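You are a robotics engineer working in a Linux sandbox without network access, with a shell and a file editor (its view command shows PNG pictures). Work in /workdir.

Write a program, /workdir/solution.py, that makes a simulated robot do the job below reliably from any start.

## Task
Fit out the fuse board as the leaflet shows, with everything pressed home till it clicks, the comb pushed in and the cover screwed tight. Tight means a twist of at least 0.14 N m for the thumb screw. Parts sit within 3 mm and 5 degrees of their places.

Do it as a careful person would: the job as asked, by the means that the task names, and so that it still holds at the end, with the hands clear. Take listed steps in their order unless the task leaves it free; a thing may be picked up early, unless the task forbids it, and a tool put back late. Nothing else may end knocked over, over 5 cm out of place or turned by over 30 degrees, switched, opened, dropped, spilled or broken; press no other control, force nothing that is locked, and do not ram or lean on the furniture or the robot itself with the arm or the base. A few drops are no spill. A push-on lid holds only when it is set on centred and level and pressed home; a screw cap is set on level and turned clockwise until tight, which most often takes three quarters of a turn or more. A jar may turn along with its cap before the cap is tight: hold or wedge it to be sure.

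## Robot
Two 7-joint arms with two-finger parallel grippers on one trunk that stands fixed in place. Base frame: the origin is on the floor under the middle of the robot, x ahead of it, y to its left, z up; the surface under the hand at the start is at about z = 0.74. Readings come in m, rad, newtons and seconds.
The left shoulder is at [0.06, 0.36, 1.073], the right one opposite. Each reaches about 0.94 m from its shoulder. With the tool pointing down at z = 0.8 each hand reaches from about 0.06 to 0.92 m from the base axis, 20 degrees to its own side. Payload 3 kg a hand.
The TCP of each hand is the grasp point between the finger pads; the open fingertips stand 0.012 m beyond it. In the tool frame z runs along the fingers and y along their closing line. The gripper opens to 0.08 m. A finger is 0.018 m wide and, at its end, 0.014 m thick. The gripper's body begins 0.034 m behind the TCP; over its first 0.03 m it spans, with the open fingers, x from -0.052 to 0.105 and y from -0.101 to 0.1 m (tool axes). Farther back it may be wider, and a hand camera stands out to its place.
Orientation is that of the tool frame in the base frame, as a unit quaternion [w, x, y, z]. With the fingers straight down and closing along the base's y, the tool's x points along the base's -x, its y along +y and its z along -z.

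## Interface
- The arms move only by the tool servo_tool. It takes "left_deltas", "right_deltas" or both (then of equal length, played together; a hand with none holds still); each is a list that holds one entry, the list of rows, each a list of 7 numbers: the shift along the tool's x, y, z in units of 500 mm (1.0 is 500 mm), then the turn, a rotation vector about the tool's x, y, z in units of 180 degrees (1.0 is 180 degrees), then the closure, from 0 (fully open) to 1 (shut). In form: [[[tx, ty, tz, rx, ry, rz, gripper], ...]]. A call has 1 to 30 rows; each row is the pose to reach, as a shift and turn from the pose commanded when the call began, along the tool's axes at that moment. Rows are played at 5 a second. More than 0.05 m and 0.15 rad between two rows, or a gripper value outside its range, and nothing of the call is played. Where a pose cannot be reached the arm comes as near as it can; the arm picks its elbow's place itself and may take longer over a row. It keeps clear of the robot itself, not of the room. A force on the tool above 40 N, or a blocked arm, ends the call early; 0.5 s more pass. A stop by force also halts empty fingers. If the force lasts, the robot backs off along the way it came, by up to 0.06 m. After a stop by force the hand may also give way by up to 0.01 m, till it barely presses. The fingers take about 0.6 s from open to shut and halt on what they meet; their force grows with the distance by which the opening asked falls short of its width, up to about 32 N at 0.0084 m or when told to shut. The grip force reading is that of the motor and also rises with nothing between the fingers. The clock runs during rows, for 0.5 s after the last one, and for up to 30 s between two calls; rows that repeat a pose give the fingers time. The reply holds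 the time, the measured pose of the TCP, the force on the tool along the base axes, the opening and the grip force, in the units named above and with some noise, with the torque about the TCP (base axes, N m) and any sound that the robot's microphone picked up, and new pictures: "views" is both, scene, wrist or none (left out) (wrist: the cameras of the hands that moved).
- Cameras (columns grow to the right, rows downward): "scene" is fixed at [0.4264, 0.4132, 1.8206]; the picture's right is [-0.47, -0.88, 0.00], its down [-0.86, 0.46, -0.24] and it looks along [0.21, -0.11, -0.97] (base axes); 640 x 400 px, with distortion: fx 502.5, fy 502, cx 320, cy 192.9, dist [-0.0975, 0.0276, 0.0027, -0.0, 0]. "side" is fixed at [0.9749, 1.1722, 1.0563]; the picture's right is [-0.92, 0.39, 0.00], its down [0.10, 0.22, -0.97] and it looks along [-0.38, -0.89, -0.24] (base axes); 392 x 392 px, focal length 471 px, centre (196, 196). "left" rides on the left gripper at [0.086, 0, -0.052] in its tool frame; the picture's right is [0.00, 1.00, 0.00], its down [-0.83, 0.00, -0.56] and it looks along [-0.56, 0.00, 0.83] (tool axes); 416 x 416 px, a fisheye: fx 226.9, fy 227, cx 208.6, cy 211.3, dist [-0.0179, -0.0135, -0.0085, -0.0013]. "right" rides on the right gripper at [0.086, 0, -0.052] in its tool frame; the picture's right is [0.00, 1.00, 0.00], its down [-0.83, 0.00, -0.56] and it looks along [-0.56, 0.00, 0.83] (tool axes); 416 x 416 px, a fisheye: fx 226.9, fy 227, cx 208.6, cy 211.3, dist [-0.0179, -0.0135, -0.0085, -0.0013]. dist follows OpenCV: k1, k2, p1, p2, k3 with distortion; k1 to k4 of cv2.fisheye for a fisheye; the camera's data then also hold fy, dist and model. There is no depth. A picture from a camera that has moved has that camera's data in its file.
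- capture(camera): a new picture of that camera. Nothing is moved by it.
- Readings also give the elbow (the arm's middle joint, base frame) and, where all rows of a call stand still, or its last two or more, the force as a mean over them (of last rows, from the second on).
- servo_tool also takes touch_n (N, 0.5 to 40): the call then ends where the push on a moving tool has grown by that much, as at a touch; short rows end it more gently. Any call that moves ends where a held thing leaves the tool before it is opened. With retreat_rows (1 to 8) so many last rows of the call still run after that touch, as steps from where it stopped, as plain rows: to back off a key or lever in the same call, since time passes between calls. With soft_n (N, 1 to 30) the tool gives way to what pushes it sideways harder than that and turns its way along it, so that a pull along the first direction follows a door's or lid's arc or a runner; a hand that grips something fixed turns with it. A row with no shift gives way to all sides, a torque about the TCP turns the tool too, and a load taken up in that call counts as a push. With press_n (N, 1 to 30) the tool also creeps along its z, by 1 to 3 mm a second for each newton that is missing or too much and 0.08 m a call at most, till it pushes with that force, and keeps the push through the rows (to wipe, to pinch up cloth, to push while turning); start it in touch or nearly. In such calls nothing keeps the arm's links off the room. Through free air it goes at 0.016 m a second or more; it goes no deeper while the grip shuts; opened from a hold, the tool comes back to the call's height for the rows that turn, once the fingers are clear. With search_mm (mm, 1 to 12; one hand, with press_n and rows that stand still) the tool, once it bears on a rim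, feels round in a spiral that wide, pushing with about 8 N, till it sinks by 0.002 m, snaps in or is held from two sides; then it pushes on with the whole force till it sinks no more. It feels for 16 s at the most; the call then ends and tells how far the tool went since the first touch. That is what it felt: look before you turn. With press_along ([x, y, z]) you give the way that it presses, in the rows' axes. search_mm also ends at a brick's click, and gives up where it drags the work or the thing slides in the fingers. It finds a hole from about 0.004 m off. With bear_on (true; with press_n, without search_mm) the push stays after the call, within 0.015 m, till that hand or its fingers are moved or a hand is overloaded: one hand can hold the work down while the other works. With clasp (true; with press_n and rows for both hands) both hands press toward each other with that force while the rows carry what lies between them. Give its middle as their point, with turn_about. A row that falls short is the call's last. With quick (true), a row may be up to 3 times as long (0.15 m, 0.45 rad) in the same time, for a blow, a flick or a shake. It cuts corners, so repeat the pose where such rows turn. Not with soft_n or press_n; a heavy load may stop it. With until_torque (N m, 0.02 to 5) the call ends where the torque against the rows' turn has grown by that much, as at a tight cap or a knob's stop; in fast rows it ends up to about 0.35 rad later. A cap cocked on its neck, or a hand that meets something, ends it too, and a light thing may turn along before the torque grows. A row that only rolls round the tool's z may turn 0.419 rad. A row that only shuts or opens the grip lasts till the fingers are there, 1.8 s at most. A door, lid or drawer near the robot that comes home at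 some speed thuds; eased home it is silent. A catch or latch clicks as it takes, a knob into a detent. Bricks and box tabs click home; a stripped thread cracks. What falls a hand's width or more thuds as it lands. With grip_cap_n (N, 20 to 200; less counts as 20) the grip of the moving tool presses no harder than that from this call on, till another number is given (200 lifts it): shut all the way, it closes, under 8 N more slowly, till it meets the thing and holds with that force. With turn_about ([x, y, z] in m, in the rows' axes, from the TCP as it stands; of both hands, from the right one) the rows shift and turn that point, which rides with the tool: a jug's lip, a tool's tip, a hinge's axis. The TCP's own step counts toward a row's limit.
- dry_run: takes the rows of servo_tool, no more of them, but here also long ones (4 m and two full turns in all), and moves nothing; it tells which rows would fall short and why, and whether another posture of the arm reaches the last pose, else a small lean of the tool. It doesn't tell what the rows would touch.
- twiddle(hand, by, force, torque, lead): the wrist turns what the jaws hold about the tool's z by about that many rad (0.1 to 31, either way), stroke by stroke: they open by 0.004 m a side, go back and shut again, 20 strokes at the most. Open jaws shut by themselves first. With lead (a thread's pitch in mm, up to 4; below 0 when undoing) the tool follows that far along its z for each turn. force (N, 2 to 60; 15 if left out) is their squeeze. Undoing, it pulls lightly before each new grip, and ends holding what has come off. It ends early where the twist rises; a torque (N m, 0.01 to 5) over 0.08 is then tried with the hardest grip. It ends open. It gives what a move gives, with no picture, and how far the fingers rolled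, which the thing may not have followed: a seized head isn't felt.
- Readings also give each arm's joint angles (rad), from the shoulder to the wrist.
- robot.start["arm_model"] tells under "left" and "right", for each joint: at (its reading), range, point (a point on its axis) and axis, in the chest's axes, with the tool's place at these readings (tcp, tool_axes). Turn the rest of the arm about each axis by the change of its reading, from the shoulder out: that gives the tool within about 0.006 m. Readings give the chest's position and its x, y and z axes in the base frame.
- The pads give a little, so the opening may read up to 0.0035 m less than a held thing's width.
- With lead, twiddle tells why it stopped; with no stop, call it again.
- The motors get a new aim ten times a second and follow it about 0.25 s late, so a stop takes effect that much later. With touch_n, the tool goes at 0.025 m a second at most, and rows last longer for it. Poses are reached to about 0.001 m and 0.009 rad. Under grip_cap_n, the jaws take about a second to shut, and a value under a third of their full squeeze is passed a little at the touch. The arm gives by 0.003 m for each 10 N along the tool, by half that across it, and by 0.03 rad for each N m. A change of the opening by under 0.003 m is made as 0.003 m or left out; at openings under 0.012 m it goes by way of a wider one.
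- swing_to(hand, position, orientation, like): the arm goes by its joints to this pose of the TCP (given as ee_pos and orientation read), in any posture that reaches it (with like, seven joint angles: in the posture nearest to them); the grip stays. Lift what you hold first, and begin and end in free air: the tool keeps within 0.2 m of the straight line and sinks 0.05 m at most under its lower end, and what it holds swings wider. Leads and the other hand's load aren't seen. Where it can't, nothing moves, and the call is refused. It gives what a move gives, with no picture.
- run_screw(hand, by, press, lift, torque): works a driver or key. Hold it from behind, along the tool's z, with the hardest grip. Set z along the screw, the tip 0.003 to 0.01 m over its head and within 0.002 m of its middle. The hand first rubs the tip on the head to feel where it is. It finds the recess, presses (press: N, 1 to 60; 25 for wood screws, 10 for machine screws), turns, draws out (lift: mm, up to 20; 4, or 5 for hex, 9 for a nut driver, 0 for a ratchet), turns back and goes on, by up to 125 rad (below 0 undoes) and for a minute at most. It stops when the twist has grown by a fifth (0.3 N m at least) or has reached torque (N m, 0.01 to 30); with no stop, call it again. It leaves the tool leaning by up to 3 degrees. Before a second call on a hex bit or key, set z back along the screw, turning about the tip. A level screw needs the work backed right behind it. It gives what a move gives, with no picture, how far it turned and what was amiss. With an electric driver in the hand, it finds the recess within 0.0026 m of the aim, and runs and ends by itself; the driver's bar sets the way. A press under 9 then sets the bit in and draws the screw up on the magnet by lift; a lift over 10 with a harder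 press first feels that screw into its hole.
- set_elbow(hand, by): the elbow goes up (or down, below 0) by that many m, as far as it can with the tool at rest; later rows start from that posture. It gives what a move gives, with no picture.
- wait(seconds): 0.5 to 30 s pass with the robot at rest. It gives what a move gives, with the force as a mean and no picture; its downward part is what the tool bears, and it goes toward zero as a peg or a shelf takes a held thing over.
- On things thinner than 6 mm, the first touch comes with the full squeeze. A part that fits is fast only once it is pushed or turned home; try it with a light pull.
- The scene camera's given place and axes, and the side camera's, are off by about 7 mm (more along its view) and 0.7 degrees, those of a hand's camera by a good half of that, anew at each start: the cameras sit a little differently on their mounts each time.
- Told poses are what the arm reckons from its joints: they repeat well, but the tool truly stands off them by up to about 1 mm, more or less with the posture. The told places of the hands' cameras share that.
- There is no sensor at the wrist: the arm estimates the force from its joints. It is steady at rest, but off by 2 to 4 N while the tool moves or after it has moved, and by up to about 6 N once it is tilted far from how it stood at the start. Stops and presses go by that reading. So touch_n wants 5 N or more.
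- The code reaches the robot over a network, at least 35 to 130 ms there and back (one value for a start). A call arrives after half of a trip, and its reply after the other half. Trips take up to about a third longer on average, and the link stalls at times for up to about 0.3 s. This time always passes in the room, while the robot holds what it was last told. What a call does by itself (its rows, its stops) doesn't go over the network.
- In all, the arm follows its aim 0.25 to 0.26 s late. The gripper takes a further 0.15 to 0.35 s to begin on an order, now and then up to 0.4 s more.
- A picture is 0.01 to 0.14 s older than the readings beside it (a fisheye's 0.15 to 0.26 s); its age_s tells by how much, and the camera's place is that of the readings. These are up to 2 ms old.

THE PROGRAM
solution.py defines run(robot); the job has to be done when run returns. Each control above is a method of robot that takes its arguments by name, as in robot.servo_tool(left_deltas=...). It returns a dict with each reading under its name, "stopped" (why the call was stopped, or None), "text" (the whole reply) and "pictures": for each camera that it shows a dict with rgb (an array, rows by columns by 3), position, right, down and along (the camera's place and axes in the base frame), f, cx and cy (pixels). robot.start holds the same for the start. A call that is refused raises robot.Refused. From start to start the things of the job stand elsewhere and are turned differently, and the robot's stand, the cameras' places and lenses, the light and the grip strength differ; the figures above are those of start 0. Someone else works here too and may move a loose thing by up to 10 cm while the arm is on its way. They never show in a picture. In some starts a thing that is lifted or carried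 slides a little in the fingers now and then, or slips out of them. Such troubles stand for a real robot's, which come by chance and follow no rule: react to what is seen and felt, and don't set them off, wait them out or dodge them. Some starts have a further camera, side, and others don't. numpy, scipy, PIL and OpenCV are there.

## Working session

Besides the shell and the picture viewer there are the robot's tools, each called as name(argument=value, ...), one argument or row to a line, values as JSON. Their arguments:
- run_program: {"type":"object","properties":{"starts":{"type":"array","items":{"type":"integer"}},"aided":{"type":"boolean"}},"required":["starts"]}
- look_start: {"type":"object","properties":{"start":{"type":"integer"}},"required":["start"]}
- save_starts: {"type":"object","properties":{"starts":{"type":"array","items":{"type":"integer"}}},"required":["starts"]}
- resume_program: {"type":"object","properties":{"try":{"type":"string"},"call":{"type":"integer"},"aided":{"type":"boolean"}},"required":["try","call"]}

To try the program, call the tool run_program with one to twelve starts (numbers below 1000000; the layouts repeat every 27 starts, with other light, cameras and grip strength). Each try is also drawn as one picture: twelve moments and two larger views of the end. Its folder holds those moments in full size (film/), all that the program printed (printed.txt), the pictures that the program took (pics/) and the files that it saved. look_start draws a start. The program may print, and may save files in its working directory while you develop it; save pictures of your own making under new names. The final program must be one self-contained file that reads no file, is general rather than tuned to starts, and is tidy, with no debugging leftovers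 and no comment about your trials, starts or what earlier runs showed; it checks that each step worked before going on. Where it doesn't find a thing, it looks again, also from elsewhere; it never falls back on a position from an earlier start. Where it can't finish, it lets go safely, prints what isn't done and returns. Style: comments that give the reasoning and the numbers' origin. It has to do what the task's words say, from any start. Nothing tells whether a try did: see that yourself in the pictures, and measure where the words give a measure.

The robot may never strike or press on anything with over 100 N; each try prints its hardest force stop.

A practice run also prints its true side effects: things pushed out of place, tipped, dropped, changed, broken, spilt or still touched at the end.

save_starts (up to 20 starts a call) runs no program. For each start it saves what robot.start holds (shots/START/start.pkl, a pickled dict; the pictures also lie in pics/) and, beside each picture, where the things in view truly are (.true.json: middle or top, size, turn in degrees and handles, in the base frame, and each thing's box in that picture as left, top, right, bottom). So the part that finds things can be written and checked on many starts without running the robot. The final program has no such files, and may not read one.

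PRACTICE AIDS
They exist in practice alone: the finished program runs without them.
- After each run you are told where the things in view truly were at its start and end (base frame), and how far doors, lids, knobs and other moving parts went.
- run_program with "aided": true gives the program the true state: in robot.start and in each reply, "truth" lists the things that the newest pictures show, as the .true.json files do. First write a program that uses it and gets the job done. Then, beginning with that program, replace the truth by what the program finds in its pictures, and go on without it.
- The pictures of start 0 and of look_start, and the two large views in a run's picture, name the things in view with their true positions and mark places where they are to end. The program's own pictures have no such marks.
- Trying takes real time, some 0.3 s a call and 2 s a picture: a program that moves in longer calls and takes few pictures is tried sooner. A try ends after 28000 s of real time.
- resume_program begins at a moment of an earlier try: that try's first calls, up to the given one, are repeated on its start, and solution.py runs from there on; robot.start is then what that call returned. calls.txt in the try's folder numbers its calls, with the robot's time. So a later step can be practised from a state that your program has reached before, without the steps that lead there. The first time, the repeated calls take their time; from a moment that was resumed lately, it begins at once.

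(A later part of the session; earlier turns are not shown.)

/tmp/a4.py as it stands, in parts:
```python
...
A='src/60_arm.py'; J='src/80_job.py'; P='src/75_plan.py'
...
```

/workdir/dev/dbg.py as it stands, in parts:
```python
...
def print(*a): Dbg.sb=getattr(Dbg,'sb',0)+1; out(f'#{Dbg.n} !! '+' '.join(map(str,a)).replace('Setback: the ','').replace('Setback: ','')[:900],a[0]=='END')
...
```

run_program(
  starts=[79,80,81,82,83,84,85,86,87,88,89,90],
)

```text
start 79: the program ran to its end; ended at 1679 s after 544 calls; force stops 0; side effects: none; picture: runs/055_start79/film.png
truly, at the start (base frame, m): fuse board box middle [0.723, 0.247, 0.771], turned -135.0 degrees; comb busbar middle [0.56, 0.298, 0.748], turned -143.0 degrees; cable entry plate middle [0.62, 0.425, 0.753], turned -114.0 degrees; cable entry plate middle [0.646, 0.381, 0.753], turned -125.0 degrees; fuse board cover middle [0.924, 0.468, 0.763], turned -125.0 degrees; red main switch middle [0.627, -0.039, 0.778], turned -144.0 degrees; blue residual current switch middle [0.593, 0.108, 0.778], turned -155.0 degrees; yellow twenty-five amp breaker middle [0.4, 0.084, 0.778], turned -133.0 degrees; blue twenty amp breaker middle [0.504, 0.208, 0.778], turned -154.0 degrees; grey sixteen amp breaker middle [0.348, 0.01, 0.778], turned -148.0 degrees; grey sixteen amp breaker middle [0.514, 0.094, 0.778], turned -138.0 degrees; red ten amp breaker middle [0.477, 0.077, 0.778], turned -131.0 degrees; green six amp breaker middle [0.456, -0.018, 0.778], turned -124.0 degrees; blue neutral bar middle [0.493, 0.313, 0.752], turned -145.0 degrees; green earth bar middle [0.312, 0.158, 0.752], turned -120.0 degrees; blanking plug middle [0.661, 0.523, 0.748], turned -135.0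 degrees
truly, at the end (base frame, m): fuse board box middle [0.693, 0.25, 0.771], turned -135.0 degrees; comb busbar middle [0.659, 0.274, 0.774], turned -135.0 degrees; cable entry plate middle [0.794, 0.219, 0.761], turned -135.0 degrees; cable entry plate middle [0.723, 0.149, 0.761], turned -135.0 degrees; fuse board cover middle [0.692, 0.25, 0.797], turned -135.0 degrees; red main switch middle [0.756, 0.313, 0.785], turned -135.0 degrees; blue residual current switch middle [0.731, 0.288, 0.785], turned -135.0 degrees; yellow twenty-five amp breaker middle [0.712, 0.269, 0.785], turned -135.0 degrees; blue twenty amp breaker middle [0.699, 0.257, 0.785], turned -135.0 degrees; grey sixteen amp breaker middle [0.674, 0.232, 0.785], turned -135.0 degrees; grey sixteen amp breaker middle [0.686, 0.244, 0.785], turned -135.0 degrees; red ten amp breaker middle [0.661, 0.219, 0.785], turned -135.0 degrees; green six amp breaker middle [0.648, 0.206, 0.785], turned -135.0 degrees; blue neutral bar middle [0.776, 0.24, 0.756], turned -135.0 degrees; green earth bar middle [0.702, 0.167, 0.756], turned -135.0 degrees; blanking plug middle [0.635, 0.194, 0.808], turned 45.0 degrees
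Setback: the part has slipped out of the fingers
The fuse board is fitted out.

start 80: the program ran to its end; ended at 1737 s after 551 calls; force stops 1, the hardest at 40 N; side effects: none; picture: runs/055_start80/film.png
truly, at the start (base frame, m): fuse board box middle [0.686, 0.244, 0.771], turned -135.0 degrees; comb busbar middle [0.506, 0.307, 0.748], turned -122.0 degrees; cable entry plate middle [0.609, 0.43, 0.753], turned -139.0 degrees; cable entry plate middle [0.632, 0.398, 0.753], turned -136.0 degrees; fuse board cover middle [0.905, 0.471, 0.763], turned -136.0 degrees; red main switch middle [0.558, -0.026, 0.778], turned -156.0 degrees; blue residual current switch middle [0.59, 0.054, 0.778], turned -129.0 degrees; yellow twenty-five amp breaker middle [0.392, 0.095, 0.778], turned -140.0 degrees; blue twenty amp breaker middle [0.521, 0.164, 0.778], turned -126.0 degrees; grey sixteen amp breaker middle [0.369, 0.026, 0.778], turned -148.0 degrees; grey sixteen amp breaker middle [0.493, 0.122, 0.778], turned -124.0 degrees; red ten amp breaker middle [0.442, 0.105, 0.778], turned -135.0 degrees; green six amp breaker middle [0.465, -0.07, 0.778], turned -151.0 degrees; blue neutral bar middle [0.395, 0.218, 0.752], turned -169.0 degrees; green earth bar middle [0.312, 0.15, 0.752], turned -159.0 degrees; blanking plug middle [0.679, 0.473, 0.748], turned -127.0 degrees
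truly, at the end (base frame, m): fuse board box middle [0.66, 0.261, 0.771], turned -134.0 degrees; comb busbar middle [0.626, 0.284, 0.774], turned -134.0 degrees; cable entry plate middle [0.762, 0.231, 0.761], turned -134.0 degrees; cable entry plate middle [0.692, 0.16, 0.761], turned -134.0 degrees; fuse board cover middle [0.66, 0.262, 0.797], turned -134.0 degrees; red main switch middle [0.723, 0.325, 0.785], turned -134.0 degrees; blue residual current switch middle [0.698, 0.3, 0.785], turned -134.0 degrees; yellow twenty-five amp breaker middle [0.679, 0.281, 0.785], turned -134.0 degrees; blue twenty amp breaker middle [0.667, 0.268, 0.785], turned -134.0 degrees; grey sixteen amp breaker middle [0.654, 0.255, 0.785], turned -134.0 degrees; grey sixteen amp breaker middle [0.642, 0.242, 0.785], turned -134.0 degrees; red ten amp breaker middle [0.629, 0.23, 0.785], turned -134.0 degrees; green six amp breaker middle [0.617, 0.217, 0.785], turned -135.0 degrees; blue neutral bar middle [0.744, 0.252, 0.756], turned -134.0 degrees; green earth bar middle [0.671, 0.178, 0.756], turned -134.0 degrees; blanking plug middle [0.592, 0.192, 0.808], turned 45.0 degrees
Setback: the part has slipped out of the fingers
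Setback: the blue breaker 6 has slid in the fingers
Setback: stopped in row 2 (left hand): the force on the tool passed its limit at 40 N (the readings are from after the stop); the commanded pose is now the measured one
The fuse board is fitted out.

start 81: the program ran to its end; ended at 1656 s after 515 calls; force stops 0; side effects: none; picture: runs/055_start81/film.png
truly, at the start (base frame, m): fuse board box middle [0.682, 0.244, 0.771], turned -140.0 degrees; comb busbar middle [0.517, 0.317, 0.748], turned -125.0 degrees; cable entry plate middle [0.564, 0.456, 0.753], turned -135.0 degrees; cable entry plate middle [0.584, 0.407, 0.753], turned -134.0 degrees; fuse board cover middle [0.914, 0.468, 0.763], turned -132.0 degrees; red main switch middle [0.603, -0.042, 0.778], turned -117.0 degrees; blue residual current switch middle [0.571, 0.091, 0.778], turned -140.0 degrees; yellow twenty-five amp breaker middle [0.425, 0.068, 0.778], turned -129.0 degrees; blue twenty amp breaker middle [0.502, 0.18, 0.778], turned -132.0 degrees; grey sixteen amp breaker middle [0.389, -0.031, 0.778], turned -149.0 degrees; grey sixteen amp breaker middle [0.473, 0.157, 0.778], turned -135.0 degrees; red ten amp breaker middle [0.515, 0.044, 0.778], turned -134.0 degrees; green six amp breaker middle [0.51, -0.071, 0.778], turned -169.0 degrees; blue neutral bar middle [0.379, 0.27, 0.752], turned -134.0 degrees; green earth bar middle [0.318, 0.084, 0.752], turned -106.0 degrees; blanking plug middle [0.67, 0.487, 0.748], turned -116.0 degrees
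truly, at the end (base frame, m): fuse board box middle [0.654, 0.268, 0.771], turned -139.0 degrees; comb busbar middle [0.621, 0.293, 0.774], turned -139.0 degrees; cable entry plate middle [0.753, 0.23, 0.761], turned -139.0 degrees; cable entry plate middle [0.677, 0.165, 0.761], turned -139.0 degrees; fuse board cover middle [0.654, 0.268, 0.797], turned -139.0 degrees; red main switch middle [0.721, 0.326, 0.785], turned -139.0 degrees; blue residual current switch middle [0.694, 0.303, 0.785], turned -139.0 degrees; yellow twenty-five amp breaker middle [0.674, 0.286, 0.785], turned -139.0 degrees; blue twenty amp breaker middle [0.661, 0.274, 0.785], turned -139.0 degrees; grey sixteen amp breaker middle [0.634, 0.251, 0.785], turned -139.0 degrees; grey sixteen amp breaker middle [0.647, 0.262, 0.785], turned -139.0 degrees; red ten amp breaker middle [0.62, 0.239, 0.785], turned -139.0 degrees; green six amp breaker middle [0.607, 0.227, 0.785], turned -140.0 degrees; blue neutral bar middle [0.736, 0.252, 0.756], turned 41.0 degrees; green earth bar middle [0.657, 0.184, 0.756], turned 41.0 degrees; blanking plug middle [0.579, 0.204, 0.808], turned 41.0 degrees
The fuse board is fitted out.

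start 82: the program ran to its end; ended at 1837 s after 594 calls; force stops 1, the hardest at 40 N; side effects: none; picture: runs/055_start82/film.png
truly, at the start (base frame, m): fuse board box middle [0.697, 0.218, 0.771], turned -133.0 degrees; comb busbar middle [0.549, 0.28, 0.748], turned -129.0 degrees; cable entry plate middle [0.507, 0.377, 0.753], turned -141.0 degrees; cable entry plate middle [0.575, 0.388, 0.753], turned -141.0 degrees; fuse board cover middle [0.921, 0.432, 0.763], turned -137.0 degrees; red main switch middle [0.562, -0.013, 0.778], turned -157.0 degrees; blue residual current switch middle [0.615, 0.045, 0.778], turned -134.0 degrees; yellow twenty-five amp breaker middle [0.408, 0.072, 0.778], turned -144.0 degrees; blue twenty amp breaker middle [0.53, 0.162, 0.778], turned -134.0 degrees; grey sixteen amp breaker middle [0.386, -0.01, 0.778], turned -153.0 degrees; grey sixteen amp breaker middle [0.458, 0.161, 0.778], turned -119.0 degrees; red ten amp breaker middle [0.444, 0.094, 0.778], turned -135.0 degrees; green six amp breaker middle [0.484, -0.036, 0.778], turned -138.0 degrees; blue neutral bar middle [0.468, 0.287, 0.752], turned -140.0 degrees; green earth bar middle [0.321, 0.1, 0.752], turned -160.0 degrees; blanking plug middle [0.66, 0.397, 0.748], turned -160.0 degrees
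truly, at the end (base frame, m): fuse board box middle [0.682, 0.228, 0.771], turned -133.0 degrees; comb busbar middle [0.647, 0.249, 0.774], turned -133.0 degrees; cable entry plate middle [0.784, 0.2, 0.761], turned -133.0 degrees; cable entry plate middle [0.716, 0.127, 0.761], turned -133.0 degrees; fuse board cover middle [0.681, 0.227, 0.797], turned -133.0 degrees; red main switch middle [0.743, 0.293, 0.785], turned -133.0 degrees; blue residual current switch middle [0.718, 0.267, 0.785], turned -133.0 degrees; yellow twenty-five amp breaker middle [0.7, 0.247, 0.785], turned -133.0 degrees; blue twenty amp breaker middle [0.688, 0.234, 0.785], turned -133.0 degrees; grey sixteen amp breaker middle [0.663, 0.208, 0.785], turned -133.0 degrees; grey sixteen amp breaker middle [0.676, 0.221, 0.785], turned -133.0 degrees; red ten amp breaker middle [0.651, 0.195, 0.785], turned -133.0 degrees; green six amp breaker middle [0.639, 0.182, 0.785], turned -133.0 degrees; blue neutral bar middle [0.765, 0.22, 0.756], turned 47.0 degrees; green earth bar middle [0.694, 0.145, 0.756], turned 47.0 degrees; blanking plug middle [0.615, 0.156, 0.808], turned -133.0 degrees
Setback: the part has slipped out of the fingers
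Setback: the box is not where it was
Setback: the yellow breaker 5 has slid in the fingers
Setback: the part has slipped out of the fingers
Setback: the box is not where it was
The fuse board is fitted out.

start 83: the program ran to its end; ended at 1755 s after 546 calls; force stops 0; side effects: none; picture: runs/055_start83/film.png
truly, at the start (base frame, m): fuse board box middle [0.702, 0.245, 0.771], turned -147.0 degrees; comb busbar middle [0.552, 0.341, 0.748], turned -115.0 degrees; cable entry plate middle [0.599, 0.478, 0.753], turned -134.0 degrees; cable entry plate middle [0.66, 0.425, 0.753], turned -134.0 degrees; fuse board cover middle [0.927, 0.495, 0.763], turned -134.0 degrees; red main switch middle [0.567, -0.027, 0.778], turned -141.0 degrees; blue residual current switch middle [0.611, 0.059, 0.778], turned -159.0 degrees; yellow twenty-five amp breaker middle [0.399, 0.071, 0.778], turned -136.0 degrees; blue twenty amp breaker middle [0.51, 0.177, 0.778], turned -145.0 degrees; grey sixteen amp breaker middle [0.361, 0.016, 0.778], turned -136.0 degrees; grey sixteen amp breaker middle [0.486, 0.123, 0.778], turned -129.0 degrees; red ten amp breaker middle [0.435, 0.09, 0.778], turned -140.0 degrees; green six amp breaker middle [0.46, -0.074, 0.778], turned -160.0 degrees; blue neutral bar middle [0.427, 0.248, 0.752], turned -143.0 degrees; green earth bar middle [0.309, 0.172, 0.752], turned -142.0 degrees; blanking plug middle [0.659, 0.499, 0.748], turned -135.0 degrees
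truly, at the end (base frame, m): fuse board box middle [0.68, 0.261, 0.771], turned -148.0 degrees; comb busbar middle [0.653, 0.292, 0.774], turned -148.0 degrees; cable entry plate middle [0.688, 0.155, 0.761], turned 32.0 degrees; cable entry plate middle [0.772, 0.208, 0.761], turned -148.0 degrees; fuse board cover middle [0.679, 0.261, 0.797], turned -148.0 degrees; red main switch middle [0.755, 0.308, 0.785], turned -148.0 degrees; blue residual current switch middle [0.725, 0.289, 0.785], turned -148.0 degrees; yellow twenty-five amp breaker middle [0.703, 0.275, 0.785], turned -148.0 degrees; blue twenty amp breaker middle [0.687, 0.266, 0.785], turned -148.0 degrees; grey sixteen amp breaker middle [0.672, 0.256, 0.785], turned -148.0 degrees; grey sixteen amp breaker middle [0.657, 0.247, 0.785], turned -148.0 degrees; red ten amp breaker middle [0.642, 0.237, 0.785], turned -148.0 degrees; green six amp breaker middle [0.627, 0.228, 0.785], turned -148.0 degrees; blue neutral bar middle [0.759, 0.233, 0.756], turned -148.0 degrees; green earth bar middle [0.671, 0.177, 0.756], turned -148.0 degrees; blanking plug middle [0.596, 0.209, 0.808], turned 32.0 degrees
Setback: the residual current switch did not go in
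Setback: the part has slipped out of the fingers
The fuse board is fitted out.

start 84: the program ran to its end; ended at 1737 s after 546 calls; force stops 0; side effects: none; picture: runs/055_start84/film.png
truly, at the start (base frame, m): fuse board box middle [0.728, 0.247, 0.771], turned -135.0 degrees; comb busbar middle [0.56, 0.296, 0.748], turned -150.0 degrees; cable entry plate middle [0.559, 0.411, 0.753], turned -158.0 degrees; cable entry plate middle [0.638, 0.414, 0.753], turned -143.0 degrees; fuse board cover middle [0.928, 0.475, 0.763], turned -134.0 degrees; red main switch middle [0.568, 0.044, 0.778], turned -157.0 degrees; blue residual current switch middle [0.612, 0.101, 0.778], turned -143.0 degrees; yellow twenty-five amp breaker middle [0.401, 0.086, 0.778], turned -140.0 degrees; blue twenty amp breaker middle [0.503, 0.195, 0.778], turned -158.0 degrees; grey sixteen amp breaker middle [0.442, -0.054, 0.778], turned -127.0 degrees; grey sixteen amp breaker middle [0.488, 0.125, 0.778], turned -128.0 degrees; red ten amp breaker middle [0.431, 0.118, 0.778], turned -132.0 degrees; green six amp breaker middle [0.476, 0.003, 0.778], turned -166.0 degrees; blue neutral bar middle [0.434, 0.235, 0.752], turned -153.0 degrees; green earth bar middle [0.319, 0.151, 0.752], turned -113.0 degrees; blanking plug middle [0.667, 0.502, 0.748], turned -128.0 degrees
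truly, at the end (base frame, m): fuse board box middle [0.69, 0.265, 0.771], turned -137.0 degrees; comb busbar middle [0.657, 0.289, 0.774], turned -137.0 degrees; cable entry plate middle [0.79, 0.231, 0.761], turned -137.0 degrees; cable entry plate middle [0.718, 0.162, 0.761], turned -137.0 degrees; fuse board cover middle [0.69, 0.265, 0.797], turned -137.0 degrees; red main switch middle [0.755, 0.326, 0.785], turned -137.0 degrees; blue residual current switch middle [0.729, 0.301, 0.785], turned -137.0 degrees; yellow twenty-five amp breaker middle [0.709, 0.283, 0.785], turned -137.0 degrees; blue twenty amp breaker middle [0.696, 0.271, 0.785], turned -137.0 degrees; grey sixteen amp breaker middle [0.683, 0.258, 0.785], turned -137.0 degrees; grey sixteen amp breaker middle [0.67, 0.246, 0.785], turned -137.0 degrees; red ten amp breaker middle [0.657, 0.234, 0.785], turned -137.0 degrees; green six amp breaker middle [0.644, 0.222, 0.785], turned -137.0 degrees; blue neutral bar middle [0.773, 0.252, 0.756], turned -137.0 degrees; green earth bar middle [0.697, 0.181, 0.756], turned -137.0 degrees; blanking plug middle [0.618, 0.198, 0.808], turned 43.0 degrees
Setback: the earth bar is not where it was
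Setback: the blanking plug 11 is not where it was
The fuse board is fitted out.

start 85: the program ran to its end; ended at 1894 s after 612 calls; force stops 0; side effects: none; picture: runs/055_start85/film.png
truly, at the start (base frame, m): fuse board box middle [0.707, 0.226, 0.771], turned -137.0 degrees; comb busbar middle [0.533, 0.334, 0.748], turned -140.0 degrees; cable entry plate middle [0.588, 0.318, 0.753], turned -114.0 degrees; cable entry plate middle [0.667, 0.383, 0.753], turned -104.0 degrees; fuse board cover middle [0.949, 0.456, 0.763], turned -134.0 degrees; red main switch middle [0.568, -0.023, 0.778], turned -170.0 degrees; blue residual current switch middle [0.614, 0.048, 0.778], turned -135.0 degrees; yellow twenty-five amp breaker middle [0.398, 0.079, 0.778], turned -142.0 degrees; blue twenty amp breaker middle [0.525, 0.16, 0.778], turned -135.0 degrees; grey sixteen amp breaker middle [0.431, -0.052, 0.778], turned -153.0 degrees; grey sixteen amp breaker middle [0.51, 0.12, 0.778], turned -136.0 degrees; red ten amp breaker middle [0.457, 0.098, 0.778], turned -114.0 degrees; green six amp breaker middle [0.477, -0.025, 0.778], turned -135.0 degrees; blue neutral bar middle [0.453, 0.337, 0.752], turned -134.0 degrees; green earth bar middle [0.366, 0.235, 0.752], turned -128.0 degrees; blanking plug middle [0.794, 0.5, 0.748], turned -136.0 degrees
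truly, at the end (base frame, m): fuse board box middle [0.688, 0.238, 0.771], turned -137.0 degrees; comb busbar middle [0.654, 0.262, 0.774], turned -137.0 degrees; cable entry plate middle [0.788, 0.203, 0.761], turned -137.0 degrees; cable entry plate middle [0.715, 0.135, 0.761], turned -137.0 degrees; fuse board cover middle [0.687, 0.237, 0.797], turned -137.0 degrees; red main switch middle [0.753, 0.298, 0.785], turned -137.0 degrees; blue residual current switch middle [0.727, 0.274, 0.785], turned -137.0 degrees; yellow twenty-five amp breaker middle [0.707, 0.256, 0.785], turned -137.0 degrees; blue twenty amp breaker middle [0.694, 0.244, 0.785], turned -137.0 degrees; grey sixteen amp breaker middle [0.668, 0.219, 0.785], turned -137.0 degrees; grey sixteen amp breaker middle [0.681, 0.231, 0.785], turned -137.0 degrees; red ten amp breaker middle [0.655, 0.207, 0.785], turned -137.0 degrees; green six amp breaker middle [0.642, 0.195, 0.785], turned -137.0 degrees; blue neutral bar middle [0.771, 0.225, 0.756], turned -137.0 degrees; green earth bar middle [0.695, 0.154, 0.756], turned 43.0 degrees; blanking plug middle [0.629, 0.182, 0.808], turned 43.0 degrees
Setback: the part has slipped out of the fingers
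Setback: the main switch did not go in
Setback: the main switch did not go in
Setback: the part has slipped out of the fingers
Setback: the part has slipped out of the fingers
The fuse board is fitted out.

start 86: the program ran to its end; ended at 1844 s after 589 calls; force stops 1, the hardest at 40 N; side effects: none; picture: runs/055_start86/film.png
truly, at the start (base frame, m): fuse board box middle [0.694, 0.239, 0.771], turned -134.0 degrees; comb busbar middle [0.53, 0.277, 0.748], turned -140.0 degrees; cable entry plate middle [0.568, 0.455, 0.753], turned -138.0 degrees; cable entry plate middle [0.578, 0.384, 0.753], turned -141.0 degrees; fuse board cover middle [0.922, 0.465, 0.763], turned -119.0 degrees; red main switch middle [0.604, -0.055, 0.778], turned -153.0 degrees; blue residual current switch middle [0.581, 0.101, 0.778], turned -127.0 degrees; yellow twenty-five amp breaker middle [0.533, 0.05, 0.778], turned -144.0 degrees; blue twenty amp breaker middle [0.491, 0.188, 0.778], turned -137.0 degrees; grey sixteen amp breaker middle [0.398, 0.081, 0.778], turned -129.0 degrees; grey sixteen amp breaker middle [0.457, 0.149, 0.778], turned -136.0 degrees; red ten amp breaker middle [0.421, 0.12, 0.778], turned -142.0 degrees; green six amp breaker middle [0.528, -0.102, 0.778], turned -122.0 degrees; blue neutral bar middle [0.446, 0.321, 0.752], turned -140.0 degrees; green earth bar middle [0.315, 0.187, 0.752], turned -144.0 degrees; blanking plug middle [0.688, 0.473, 0.748], turned -155.0 degrees
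truly, at the end (base frame, m): fuse board box middle [0.687, 0.247, 0.771], turned -134.0 degrees; comb busbar middle [0.653, 0.269, 0.774], turned -134.0 degrees; cable entry plate middle [0.789, 0.218, 0.761], turned -134.0 degrees; cable entry plate middle [0.72, 0.146, 0.761], turned -134.0 degrees; fuse board cover middle [0.687, 0.247, 0.797], turned -134.0 degrees; red main switch middle [0.748, 0.311, 0.785], turned -134.0 degrees; blue residual current switch middle [0.724, 0.285, 0.785], turned -134.0 degrees; yellow twenty-five amp breaker middle [0.705, 0.266, 0.785], turned -133.0 degrees; blue twenty amp breaker middle [0.693, 0.253, 0.785], turned -133.0 degrees; grey sixteen amp breaker middle [0.681, 0.24, 0.785], turned -134.0 degrees; grey sixteen amp breaker middle [0.669, 0.227, 0.785], turned -134.0 degrees; red ten amp breaker middle [0.656, 0.215, 0.785], turned -134.0 degrees; green six amp breaker middle [0.644, 0.202, 0.785], turned -133.0 degrees; blue neutral bar middle [0.771, 0.239, 0.756], turned 47.0 degrees; green earth bar middle [0.699, 0.164, 0.756], turned 46.0 degrees; blanking plug middle [0.619, 0.176, 0.808], turned 47.0 degrees
Setback: the main switch has slid in the fingers
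Setback: the part has slipped out of the fingers
Setback: stopped in row 2 (left hand): the force on the tool passed its limit at 40 N (the readings are from after the stop); the commanded pose is now the measured one
Setback: the part has slipped out of the fingers
The fuse board is fitted out.

start 87: the program ran to its end; ended at 1748 s after 559 calls; force stops 0; side effects: none; picture: runs/055_start87/film.png
truly, at the start (base frame, m): fuse board box middle [0.702, 0.26, 0.771], turned -140.0 degrees; comb busbar middle [0.532, 0.333, 0.748], turned -130.0 degrees; cable entry plate middle [0.628, 0.495, 0.753], turned -122.0 degrees; cable entry plate middle [0.648, 0.437, 0.753], turned -109.0 degrees; fuse board cover middle [0.902, 0.488, 0.763], turned -135.0 degrees; red main switch middle [0.541, 0.025, 0.778], turned -113.0 degrees; blue residual current switch middle [0.597, 0.074, 0.778], turned -124.0 degrees; yellow twenty-five amp breaker middle [0.402, 0.085, 0.778], turned -133.0 degrees; blue twenty amp breaker middle [0.517, 0.193, 0.778], turned -120.0 degrees; grey sixteen amp breaker middle [0.362, -0.006, 0.778], turned -104.0 degrees; grey sixteen amp breaker middle [0.482, 0.14, 0.778], turned -135.0 degrees; red ten amp breaker middle [0.442, 0.12, 0.778], turned -139.0 degrees; green six amp breaker middle [0.53, -0.052, 0.778], turned -130.0 degrees; blue neutral bar middle [0.43, 0.306, 0.752], turned -134.0 degrees; green earth bar middle [0.291, 0.149, 0.752], turned -115.0 degrees; blanking plug middle [0.689, 0.477, 0.748], turned -135.0 degrees
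truly, at the end (base frame, m): fuse board box middle [0.68, 0.28, 0.771], turned -139.0 degrees; comb busbar middle [0.648, 0.306, 0.774], turned -139.0 degrees; cable entry plate middle [0.78, 0.242, 0.761], turned -139.0 degrees; cable entry plate middle [0.704, 0.177, 0.761], turned -139.0 degrees; fuse board cover middle [0.68, 0.281, 0.797], turned -139.0 degrees; red main switch middle [0.747, 0.338, 0.785], turned -139.0 degrees; blue residual current switch middle [0.72, 0.315, 0.785], turned -139.0 degrees; yellow twenty-five amp breaker middle [0.7, 0.298, 0.785], turned -139.0 degrees; blue twenty amp breaker middle [0.687, 0.286, 0.785], turned -139.0 degrees; grey sixteen amp breaker middle [0.673, 0.274, 0.785], turned -139.0 degrees; grey sixteen amp breaker middle [0.66, 0.263, 0.785], turned -139.0 degrees; red ten amp breaker middle [0.646, 0.251, 0.784], turned -139.0 degrees; green six amp breaker middle [0.633, 0.24, 0.785], turned -139.0 degrees; blue neutral bar middle [0.763, 0.264, 0.756], turned -139.0 degrees; green earth bar middle [0.684, 0.196, 0.756], turned 41.0 degrees; blanking plug middle [0.606, 0.217, 0.808], turned 41.0 degrees
Setback: the red breaker 9 did not go in
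Setback: the blanking plug 11 is not where it was
Setback: the part has slipped out of the fingers
The fuse board is fitted out.

start 88: the program ran to its end; ended at 1906 s after 608 calls; force stops 0; side effects: none; picture: runs/055_start88/film.png
truly, at the start (base frame, m): fuse board box middle [0.695, 0.261, 0.771], turned -138.0 degrees; comb busbar middle [0.531, 0.303, 0.748], turned -139.0 degrees; cable entry plate middle [0.626, 0.44, 0.753], turned -147.0 degrees; cable entry plate middle [0.651, 0.403, 0.753], turned -135.0 degrees; fuse board cover middle [0.931, 0.49, 0.763], turned -133.0 degrees; red main switch middle [0.586, -0.042, 0.778], turned -121.0 degrees; blue residual current switch middle [0.594, 0.081, 0.778], turned -140.0 degrees; yellow twenty-five amp breaker middle [0.513, 0.032, 0.778], turned -109.0 degrees; blue twenty amp breaker middle [0.499, 0.187, 0.778], turned -131.0 degrees; grey sixteen amp breaker middle [0.391, 0.089, 0.778], turned -134.0 degrees; grey sixteen amp breaker middle [0.474, 0.159, 0.778], turned -135.0 degrees; red ten amp breaker middle [0.437, 0.122, 0.778], turned -139.0 degrees; green six amp breaker middle [0.503, -0.064, 0.778], turned -134.0 degrees; blue neutral bar middle [0.467, 0.312, 0.752], turned -145.0 degrees; green earth bar middle [0.334, 0.032, 0.752], turned -136.0 degrees; blanking plug middle [0.671, 0.49, 0.748], turned -127.0 degrees
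truly, at the end (base frame, m): fuse board box middle [0.693, 0.267, 0.771], turned -139.0 degrees; comb busbar middle [0.661, 0.292, 0.774], turned -139.0 degrees; cable entry plate middle [0.793, 0.23, 0.761], turned -139.0 degrees; cable entry plate middle [0.718, 0.163, 0.761], turned -139.0 degrees; fuse board cover middle [0.693, 0.267, 0.797], turned -138.0 degrees; red main switch middle [0.76, 0.326, 0.785], turned -138.0 degrees; blue residual current switch middle [0.733, 0.302, 0.785], turned -138.0 degrees; yellow twenty-five amp breaker middle [0.713, 0.284, 0.785], turned -138.0 degrees; blue twenty amp breaker middle [0.7, 0.273, 0.785], turned -138.0 degrees; grey sixteen amp breaker middle [0.673, 0.249, 0.785], turned -139.0 degrees; grey sixteen amp breaker middle [0.686, 0.261, 0.785], turned -138.0 degrees; red ten amp breaker middle [0.66, 0.237, 0.785], turned -139.0 degrees; green six amp breaker middle [0.646, 0.225, 0.785], turned -138.0 degrees; blue neutral bar middle [0.776, 0.252, 0.756], turned -139.0 degrees; green earth bar middle [0.698, 0.183, 0.756], turned 42.0 degrees; blanking plug middle [0.619, 0.202, 0.808], turned 41.0 degrees
Setback: the yellow breaker 5 has slid in the fingers
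Setback: the yellow breaker 5 has slid in the fingers
Setback: the part has slipped out of the fingers
Setback: the part has slipped out of the fingers
Setback: the cover did not go in
Setback: something is in the way of the cover
Setback: the blanking plug 11 has slid in the fingers
Setback: the blanking plug 12 did not come between the fingers
Setback: the blanking plug 12 did not come between the fingers
The fuse board is fitted out.

start 89: the program ran to its end; ended at 2146 s after 721 calls; force stops 1, the hardest at 40 N; side effects: none; picture: runs/055_start89/film.png
truly, at the start (base frame, m): fuse board box middle [0.684, 0.27, 0.771], turned -134.0 degrees; comb busbar middle [0.528, 0.327, 0.748], turned -148.0 degrees; cable entry plate middle [0.611, 0.434, 0.753], turned -138.0 degrees; cable entry plate middle [0.661, 0.419, 0.753], turned -143.0 degrees; fuse board cover middle [0.923, 0.486, 0.763], turned -146.0 degrees; red main switch middle [0.527, 0.046, 0.778], turned -146.0 degrees; blue residual current switch middle [0.591, 0.095, 0.778], turned -160.0 degrees; yellow twenty-five amp breaker middle [0.408, 0.067, 0.778], turned -130.0 degrees; blue twenty amp breaker middle [0.524, 0.182, 0.778], turned -151.0 degrees; grey sixteen amp breaker middle [0.371, 0.003, 0.778], turned -126.0 degrees; grey sixteen amp breaker middle [0.482, 0.158, 0.778], turned -136.0 degrees; red ten amp breaker middle [0.446, 0.118, 0.778], turned -148.0 degrees; green six amp breaker middle [0.509, -0.094, 0.778], turned -146.0 degrees; blue neutral bar middle [0.421, 0.208, 0.752], turned -126.0 degrees; green earth bar middle [0.345, 0.14, 0.752], turned -119.0 degrees; blanking plug middle [0.672, 0.502, 0.748], turned -157.0 degrees
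truly, at the end (base frame, m): fuse board box middle [0.671, 0.287, 0.771], turned -136.0 degrees; comb busbar middle [0.636, 0.309, 0.774], turned -136.0 degrees; cable entry plate middle [0.773, 0.255, 0.761], turned -136.0 degrees; cable entry plate middle [0.701, 0.185, 0.761], turned 44.0 degrees; fuse board cover middle [0.671, 0.287, 0.797], turned -136.0 degrees; red main switch middle [0.735, 0.349, 0.785], turned -136.0 degrees; blue residual current switch middle [0.709, 0.324, 0.785], turned -136.0 degrees; yellow twenty-five amp breaker middle [0.69, 0.305, 0.785], turned -136.0 degrees; blue twenty amp breaker middle [0.677, 0.293, 0.785], turned -136.0 degrees; grey sixteen amp breaker middle [0.652, 0.268, 0.785], turned -135.0 degrees; grey sixteen amp breaker middle [0.665, 0.28, 0.785], turned -135.0 degrees; red ten amp breaker middle [0.639, 0.256, 0.785], turned -135.0 degrees; green six amp breaker middle [0.626, 0.243, 0.785], turned -136.0 degrees; blue neutral bar middle [0.754, 0.276, 0.756], turned 44.0 degrees; green earth bar middle [0.68, 0.203, 0.756], turned -135.0 degrees; blanking plug middle [0.601, 0.219, 0.808], turned -136.0 degrees
Setback: the part has slipped out of the fingers
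Setback: the grey breaker 7 did not go in
Setback: the grey breaker 7 did not go in
Setback: the part has slipped out of the fingers
Setback: the grey breaker 7 is not where it was
Setback: the part has slipped out of the fingers
The fuse board is fitted out.

start 90: the program ran to its end; ended at 1908 s after 637 calls; force stops 2, the hardest at 40 N; side effects: none; picture: runs/055_start90/film.png
truly, at the start (base frame, m): fuse board box middle [0.72, 0.236, 0.771], turned -138.0 degrees; comb busbar middle [0.554, 0.331, 0.748], turned -124.0 degrees; cable entry plate middle [0.539, 0.392, 0.753], turned -136.0 degrees; cable entry plate middle [0.7, 0.409, 0.753], turned -139.0 degrees; fuse board cover middle [0.907, 0.455, 0.763], turned -135.0 degrees; red main switch middle [0.558, -0.022, 0.778], turned -148.0 degrees; blue residual current switch middle [0.6, 0.052, 0.778], turned -140.0 degrees; yellow twenty-five amp breaker middle [0.41, 0.074, 0.778], turned -143.0 degrees; blue twenty amp breaker middle [0.532, 0.181, 0.778], turned -136.0 degrees; grey sixteen amp breaker middle [0.333, 0.037, 0.778], turned -118.0 degrees; grey sixteen amp breaker middle [0.481, 0.138, 0.778], turned -132.0 degrees; red ten amp breaker middle [0.495, 0.059, 0.778], turned -138.0 degrees; green six amp breaker middle [0.517, -0.068, 0.778], turned -134.0 degrees; blue neutral bar middle [0.426, 0.311, 0.752], turned -139.0 degrees; green earth bar middle [0.356, 0.17, 0.752], turned -150.0 degrees; blanking plug middle [0.675, 0.463, 0.748], turned -116.0 degrees
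truly, at the end (base frame, m): fuse board box middle [0.69, 0.246, 0.771], turned -138.0 degrees; comb busbar middle [0.658, 0.272, 0.774], turned -138.0 degrees; cable entry plate middle [0.79, 0.211, 0.761], turned -138.0 degrees; cable entry plate middle [0.716, 0.143, 0.761], turned -138.0 degrees; fuse board cover middle [0.69, 0.247, 0.797], turned -138.0 degrees; red main switch middle [0.756, 0.306, 0.785], turned -137.0 degrees; blue residual current switch middle [0.73, 0.282, 0.785], turned -137.0 degrees; yellow twenty-five amp breaker middle [0.71, 0.264, 0.785], turned -138.0 degrees; blue twenty amp breaker middle [0.697, 0.252, 0.785], turned -138.0 degrees; grey sixteen amp breaker middle [0.683, 0.24, 0.785], turned -138.0 degrees; grey sixteen amp breaker middle [0.67, 0.229, 0.785], turned -138.0 degrees; red ten amp breaker middle [0.657, 0.217, 0.785], turned -138.0 degrees; green six amp breaker middle [0.644, 0.205, 0.785], turned -138.0 degrees; blue neutral bar middle [0.773, 0.232, 0.756], turned 42.0 degrees; green earth bar middle [0.696, 0.163, 0.756], turned 42.0 degrees; blanking plug middle [0.618, 0.181, 0.808], turned 42.0 degrees
Setback: the part has slipped out of the fingers
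Setback: the neutral bar did not come between the fingers
Setback: the neutral bar does not lie in the fingers as it should
Setback: the blanking plug 11 has slid in the fingers
Setback: the blanking plug 12 did not go in
Setback: stopped in row 1 (left hand): the force on the tool passed its limit at 40 N (the readings are from after the stop); the commanded pose is now the measured one
Setback: the thumb screw 4 has slid in the fingers
The fuse board is fitted out.
```

```bash
cd /workdir && ls runs | tail -14 && ls runs/055_start79 runs/055_start79/film && python - <<'E'
import glob
from PIL import Image, ImageDraw
ims=[]
for s in range(79,91):
    f=sorted(glob.glob(f'runs/055_start{s}/film/*.png'))
    im=Image.open(f[-1]).convert('RGB'); print(s,f[-1],im.size)
    ImageDraw.Draw(im).text((4,4),str(s),fill=(255,0,0))
    ims.append(im)
w,h=ims[0].size
M=Image.new('RGB',(w*3,h*4))
for i,im in enumerate(ims): M.paste(im.resize((w,h)),((i%3)*w,(i//3)*h))
M.save('/tmp/m055.png'); print(M.size)
E
cmp solution.py <(cat solution.py) && python dev/lint.py
```

```text
054_start77
054_start78
055_start79
055_start80
055_start81
055_start82
055_start83
055_start84
055_start85
055_start86
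055_start87
055_start88
055_start89
055_start90
runs/055_start79:
calls.txt
film
film.png
pics
printed.txt
solution.py

runs/055_start79/film:
00_0s.png
01_39s.png
02_103s.png
03_155s.png
04_228s.png
05_321s.png
06_441s.png
07_616s.png
08_918s.png
09_1147s.png
10_1415s.png
11_1679s.png
79 runs/055_start79/film/11_1679s.png (640, 400)
80 runs/055_start80/film/11_1737s.png (640, 400)
81 runs/055_start81/film/11_1656s.png (640, 400)
82 runs/055_start82/film/11_1837s.png (640, 400)
83 runs/055_start83/film/11_1755s.png (640, 400)
84 runs/055_start84/film/11_1737s.png (640, 400)
85 runs/055_start85/film/11_1894s.png (640, 400)
86 runs/055_start86/film/11_1844s.png (640, 400)
87 runs/055_start87/film/11_1748s.png (640, 400)
88 runs/055_start88/film/11_1906s.png (640, 400)
89 runs/055_start89/film/11_2146s.png (640, 400)
90 runs/055_start90/film/11_1908s.png (640, 400)
(1920, 1600)
unused def run 2690
undefined set()
```

View /tmp/m055.png

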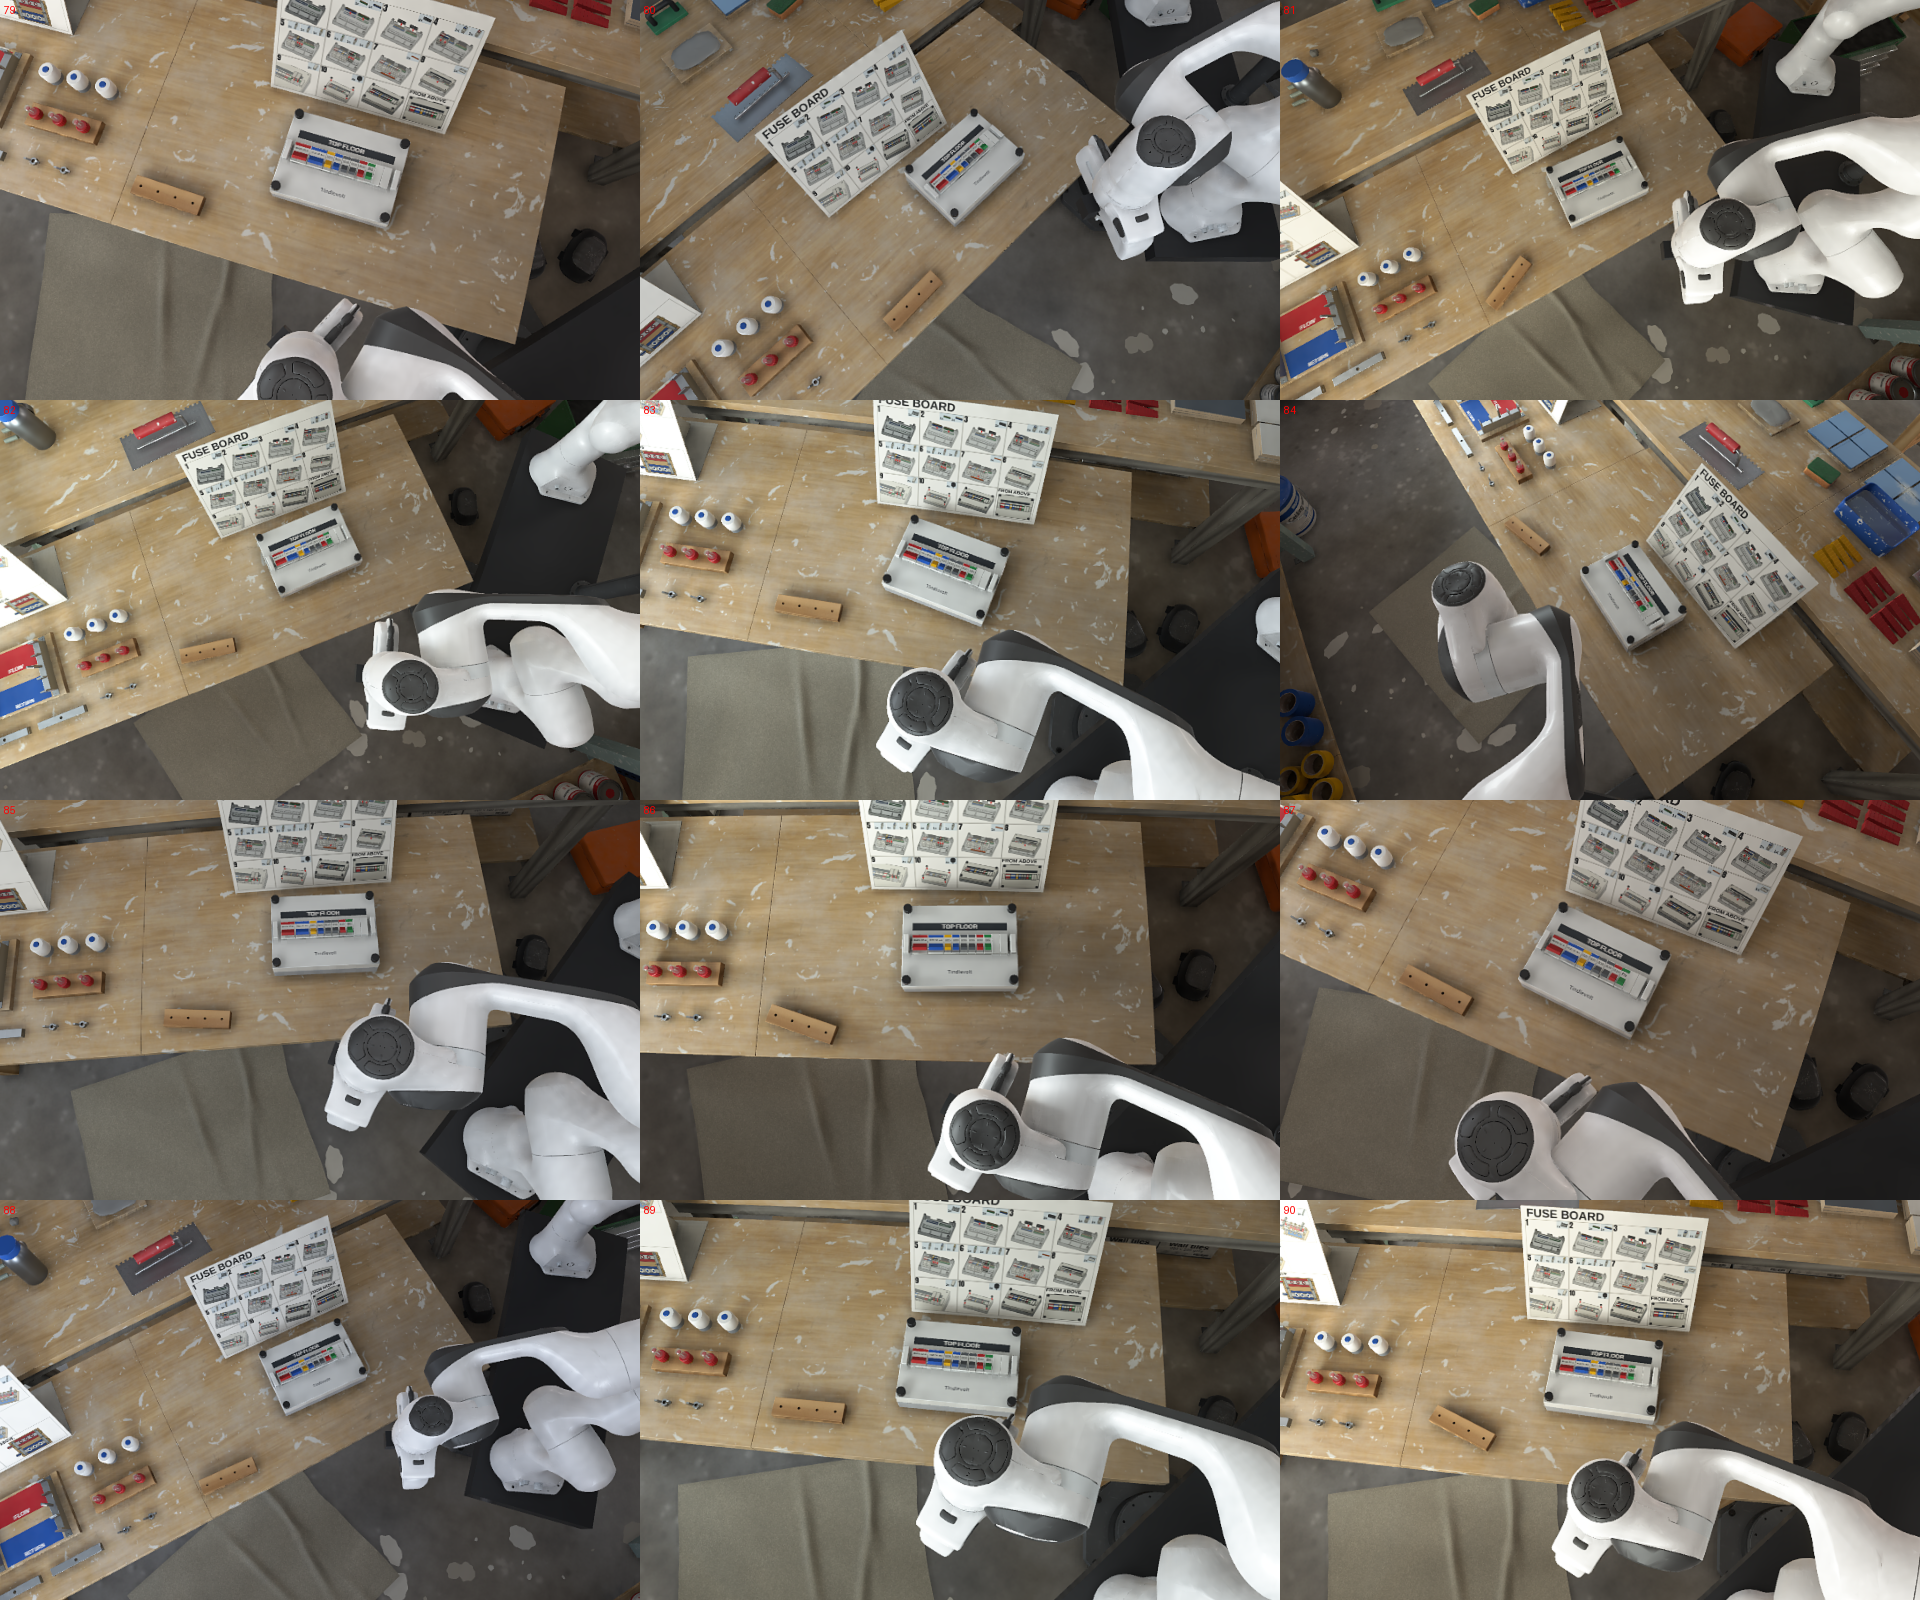

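```bash
cd /workdir && cmp solution.py runs/055_start79/solution.py && echo same; head -5 runs/055_start79/calls.txt | cut -c1-250; for s in $(seq 79 90); do echo "$s: $(grep -c twiddle runs/055_start$s/calls.txt) twiddles"; done; grep twiddle runs/055_start90/calls.txt | cut -c1-260
```

```text
same
1 1.0 s servo_tool
2 3.5 s swing_to
3 5.6 s servo_tool
4 8.0 s servo_tool
5 8.0 s capture
79: 16 twiddles
80: 18 twiddles
81: 16 twiddles
82: 16 twiddles
83: 16 twiddles
84: 16 twiddles
85: 16 twiddles
86: 18 twiddles
87: 16 twiddles
88: 16 twiddles
89: 16 twiddles
90: 16 twiddles
508 1066.8 s twiddle
510 1127.4 s twiddle
512 1170.1 s twiddle
514 1191.1 s twiddle
543 1301.3 s twiddle
545 1361.9 s twiddle
547 1404.3 s twiddle
549 1425.6 s twiddle
585 1543.4 s twiddle
587 1604.0 s twiddle
589 1638.9 s twiddle
591 1660.9 s twiddle
624 1776.4 s twiddle
626 1837.0 s twiddle
628 1872.4 s twiddle
630 1892.9 s twiddle
```

```bash
cd /workdir && python - <<'E'
import glob, numpy as np
from PIL import Image, ImageDraw
c={79:(340,168),80:(968-640,168),81:(1596-1280,183),82:(308,552-400),83:(945-640,570-400),84:(1633-1280,595-400),85:(324,933-800),86:(960-640,947-800),87:(1594-1280,970-800),88:(313,1367-1200),89:(960-640,1367-1200),90:(1603-1280,1378-1200)}
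M=Image.new('RGB',(480*4,420*3))
for i,s in enumerate(c):
    im=Image.open(sorted(glob.glob(f'runs/055_start{s}/film/*.png'))[-1]).convert('RGB')
    x,y=c[s]; im=im.crop((x-80,y-70,x+80,y+70)).resize((480,420),Image.LANCZOS)
    ImageDraw.Draw(im).text((4,4),str(s),fill=(255,0,0)); M.paste(im,((i%4)*480,(i//4)*420))
M.save('/tmp/z055.png')
# true end positions copied from the reply: box(x,y,turn), comb, plate, plate, cover, main, rcd, y, b, g, g, r, gr, nbar, ebar, plug
D={
79:[(693,250,-135),(659,274),(794,219),(723,149),(692,250),(756,313),(731,288),(712,269),(699,257),(674,232),(686,244),(661,219),(648,206),(776,240),(702,167),(635,194)],
80:[(660,261,-134),(626,284),(762,231),(692,160),(660,262),(723,325),(698,300),(679,281),(667,268),(654,255),(642,242),(629,230),(617,217),(744,252),(671,178),(592,192)],
81:[(654,268,-139),(621,293),(753,230),(677,165),(654,268),(721,326),(694,303),(674,286),(661,274),(634,251),(647,262),(620,239),(607,227),(736,252),(657,184),(579,204)],
82:[(682,228,-133),(647,249),(784,200),(716,127),(681,227),(743,293),(718,267),(700,247),(688,234),(663,208),(676,221),(651,195),(639,182),(765,220),(694,145),(615,156)],
83:[(680,261,-148),(653,292),(688,155),(772,208),(679,261),(755,308),(725,289),(703,275),(687,266),(672,256),(657,247),(642,237),(627,228),(759,233),(671,177),(596,209)],
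84:[(690,265,-137),(657,289),(790,231),(718,162),(690,265),(755,326),(729,301),(709,283),(696,271),(683,258),(670,246),(657,234),(644,222),(773,252),(697,181),(618,198)],
85:[(688,238,-137),(654,262),(788,203),(715,135),(687,237),(753,298),(727,274),(707,256),(694,244),(668,219),(681,231),(655,207),(642,195),(771,225),(695,154),(629,182)],
86:[(687,247,-134),(653,269),(789,218),(720,146),(687,247),(748,311),(724,285),(705,266),(693,253),(681,240),(669,227),(656,215),(644,202),(771,239),(699,164),(619,176)],
87:[(680,280,-139),(648,306),(780,242),(704,177),(680,281),(747,338),(720,315),(700,298),(687,286),(673,274),(660,263),(646,251),(633,240),(763,264),(684,196),(606,217)],
88:[(693,267,-139),(661,292),(793,230),(718,163),(693,267),(760,326),(733,302),(713,284),(700,273),(673,249),(686,261),(660,237),(646,225),(776,252),(698,183),(619,202)],
89:[(671,287,-136),(636,309),(773,255),(701,185),(671,287),(735,349),(709,324),(690,305),(677,293),(652,268),(665,280),(639,256),(626,243),(754,276),(680,203),(601,219)],
90:[(690,246,-138),(658,272),(790,211),(716,143),(690,247),(756,306),(730,282),(710,264),(697,252),(683,240),(670,229),(657,217),(644,205),(773,232),(696,163),(618,181)]}
R=[]
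for s,d in D.items():
    x,y,t=d[0]; t=np.radians(t); A=np.array([[np.cos(t),np.sin(t)],[-np.sin(t),np.cos(t)]])
    P=(np.array(d[1:])-(x,y))@A.T
    for a in (1,8):
        if P[a,0]>P[a+1,0]: P[[a,a+1]]=P[[a+1,a]]
    if P[-1,0]<89: P[-1,0]+=17.8
    R.append(P)
R=np.array(R); m=np.median(R,0)
for n,p,e in zip('comb plate plate cover main rcd yellow blue grey grey red green nbar ebar plug'.split(),m,np.linalg.norm(R-m,axis=2).max(0)): print(n,p.round(1),'worst off median %.1f mm'%e)
E
```

```text
comb [  7.8 -40.5] worst off median 2.2 mm
plate [-49.9  93.7] worst off median 1.3 mm
plate [49.7 93.8] worst off median 1.3 mm
cover [ 0. -0.] worst off median 1.4 mm
main [-89.1  -0.1] worst off median 1.2 mm
rcd [-53.1   0. ] worst off median 1.4 mm
yellow [-26.6  -0.1] worst off median 1.0 mm
blue [-8.9  0.1] worst off median 1.0 mm
grey [ 9.2 -0. ] worst off median 0.9 mm
grey [26.9 -0. ] worst off median 1.0 mm
red [44.6 -0.1] worst off median 1.1 mm
green [62.7 -0. ] worst off median 1.2 mm
nbar [-52.  66.] worst off median 1.2 mm
ebar [52.1 66.1] worst off median 1.1 mm
plug [98.4 -0. ] worst off median 1.8 mm
```

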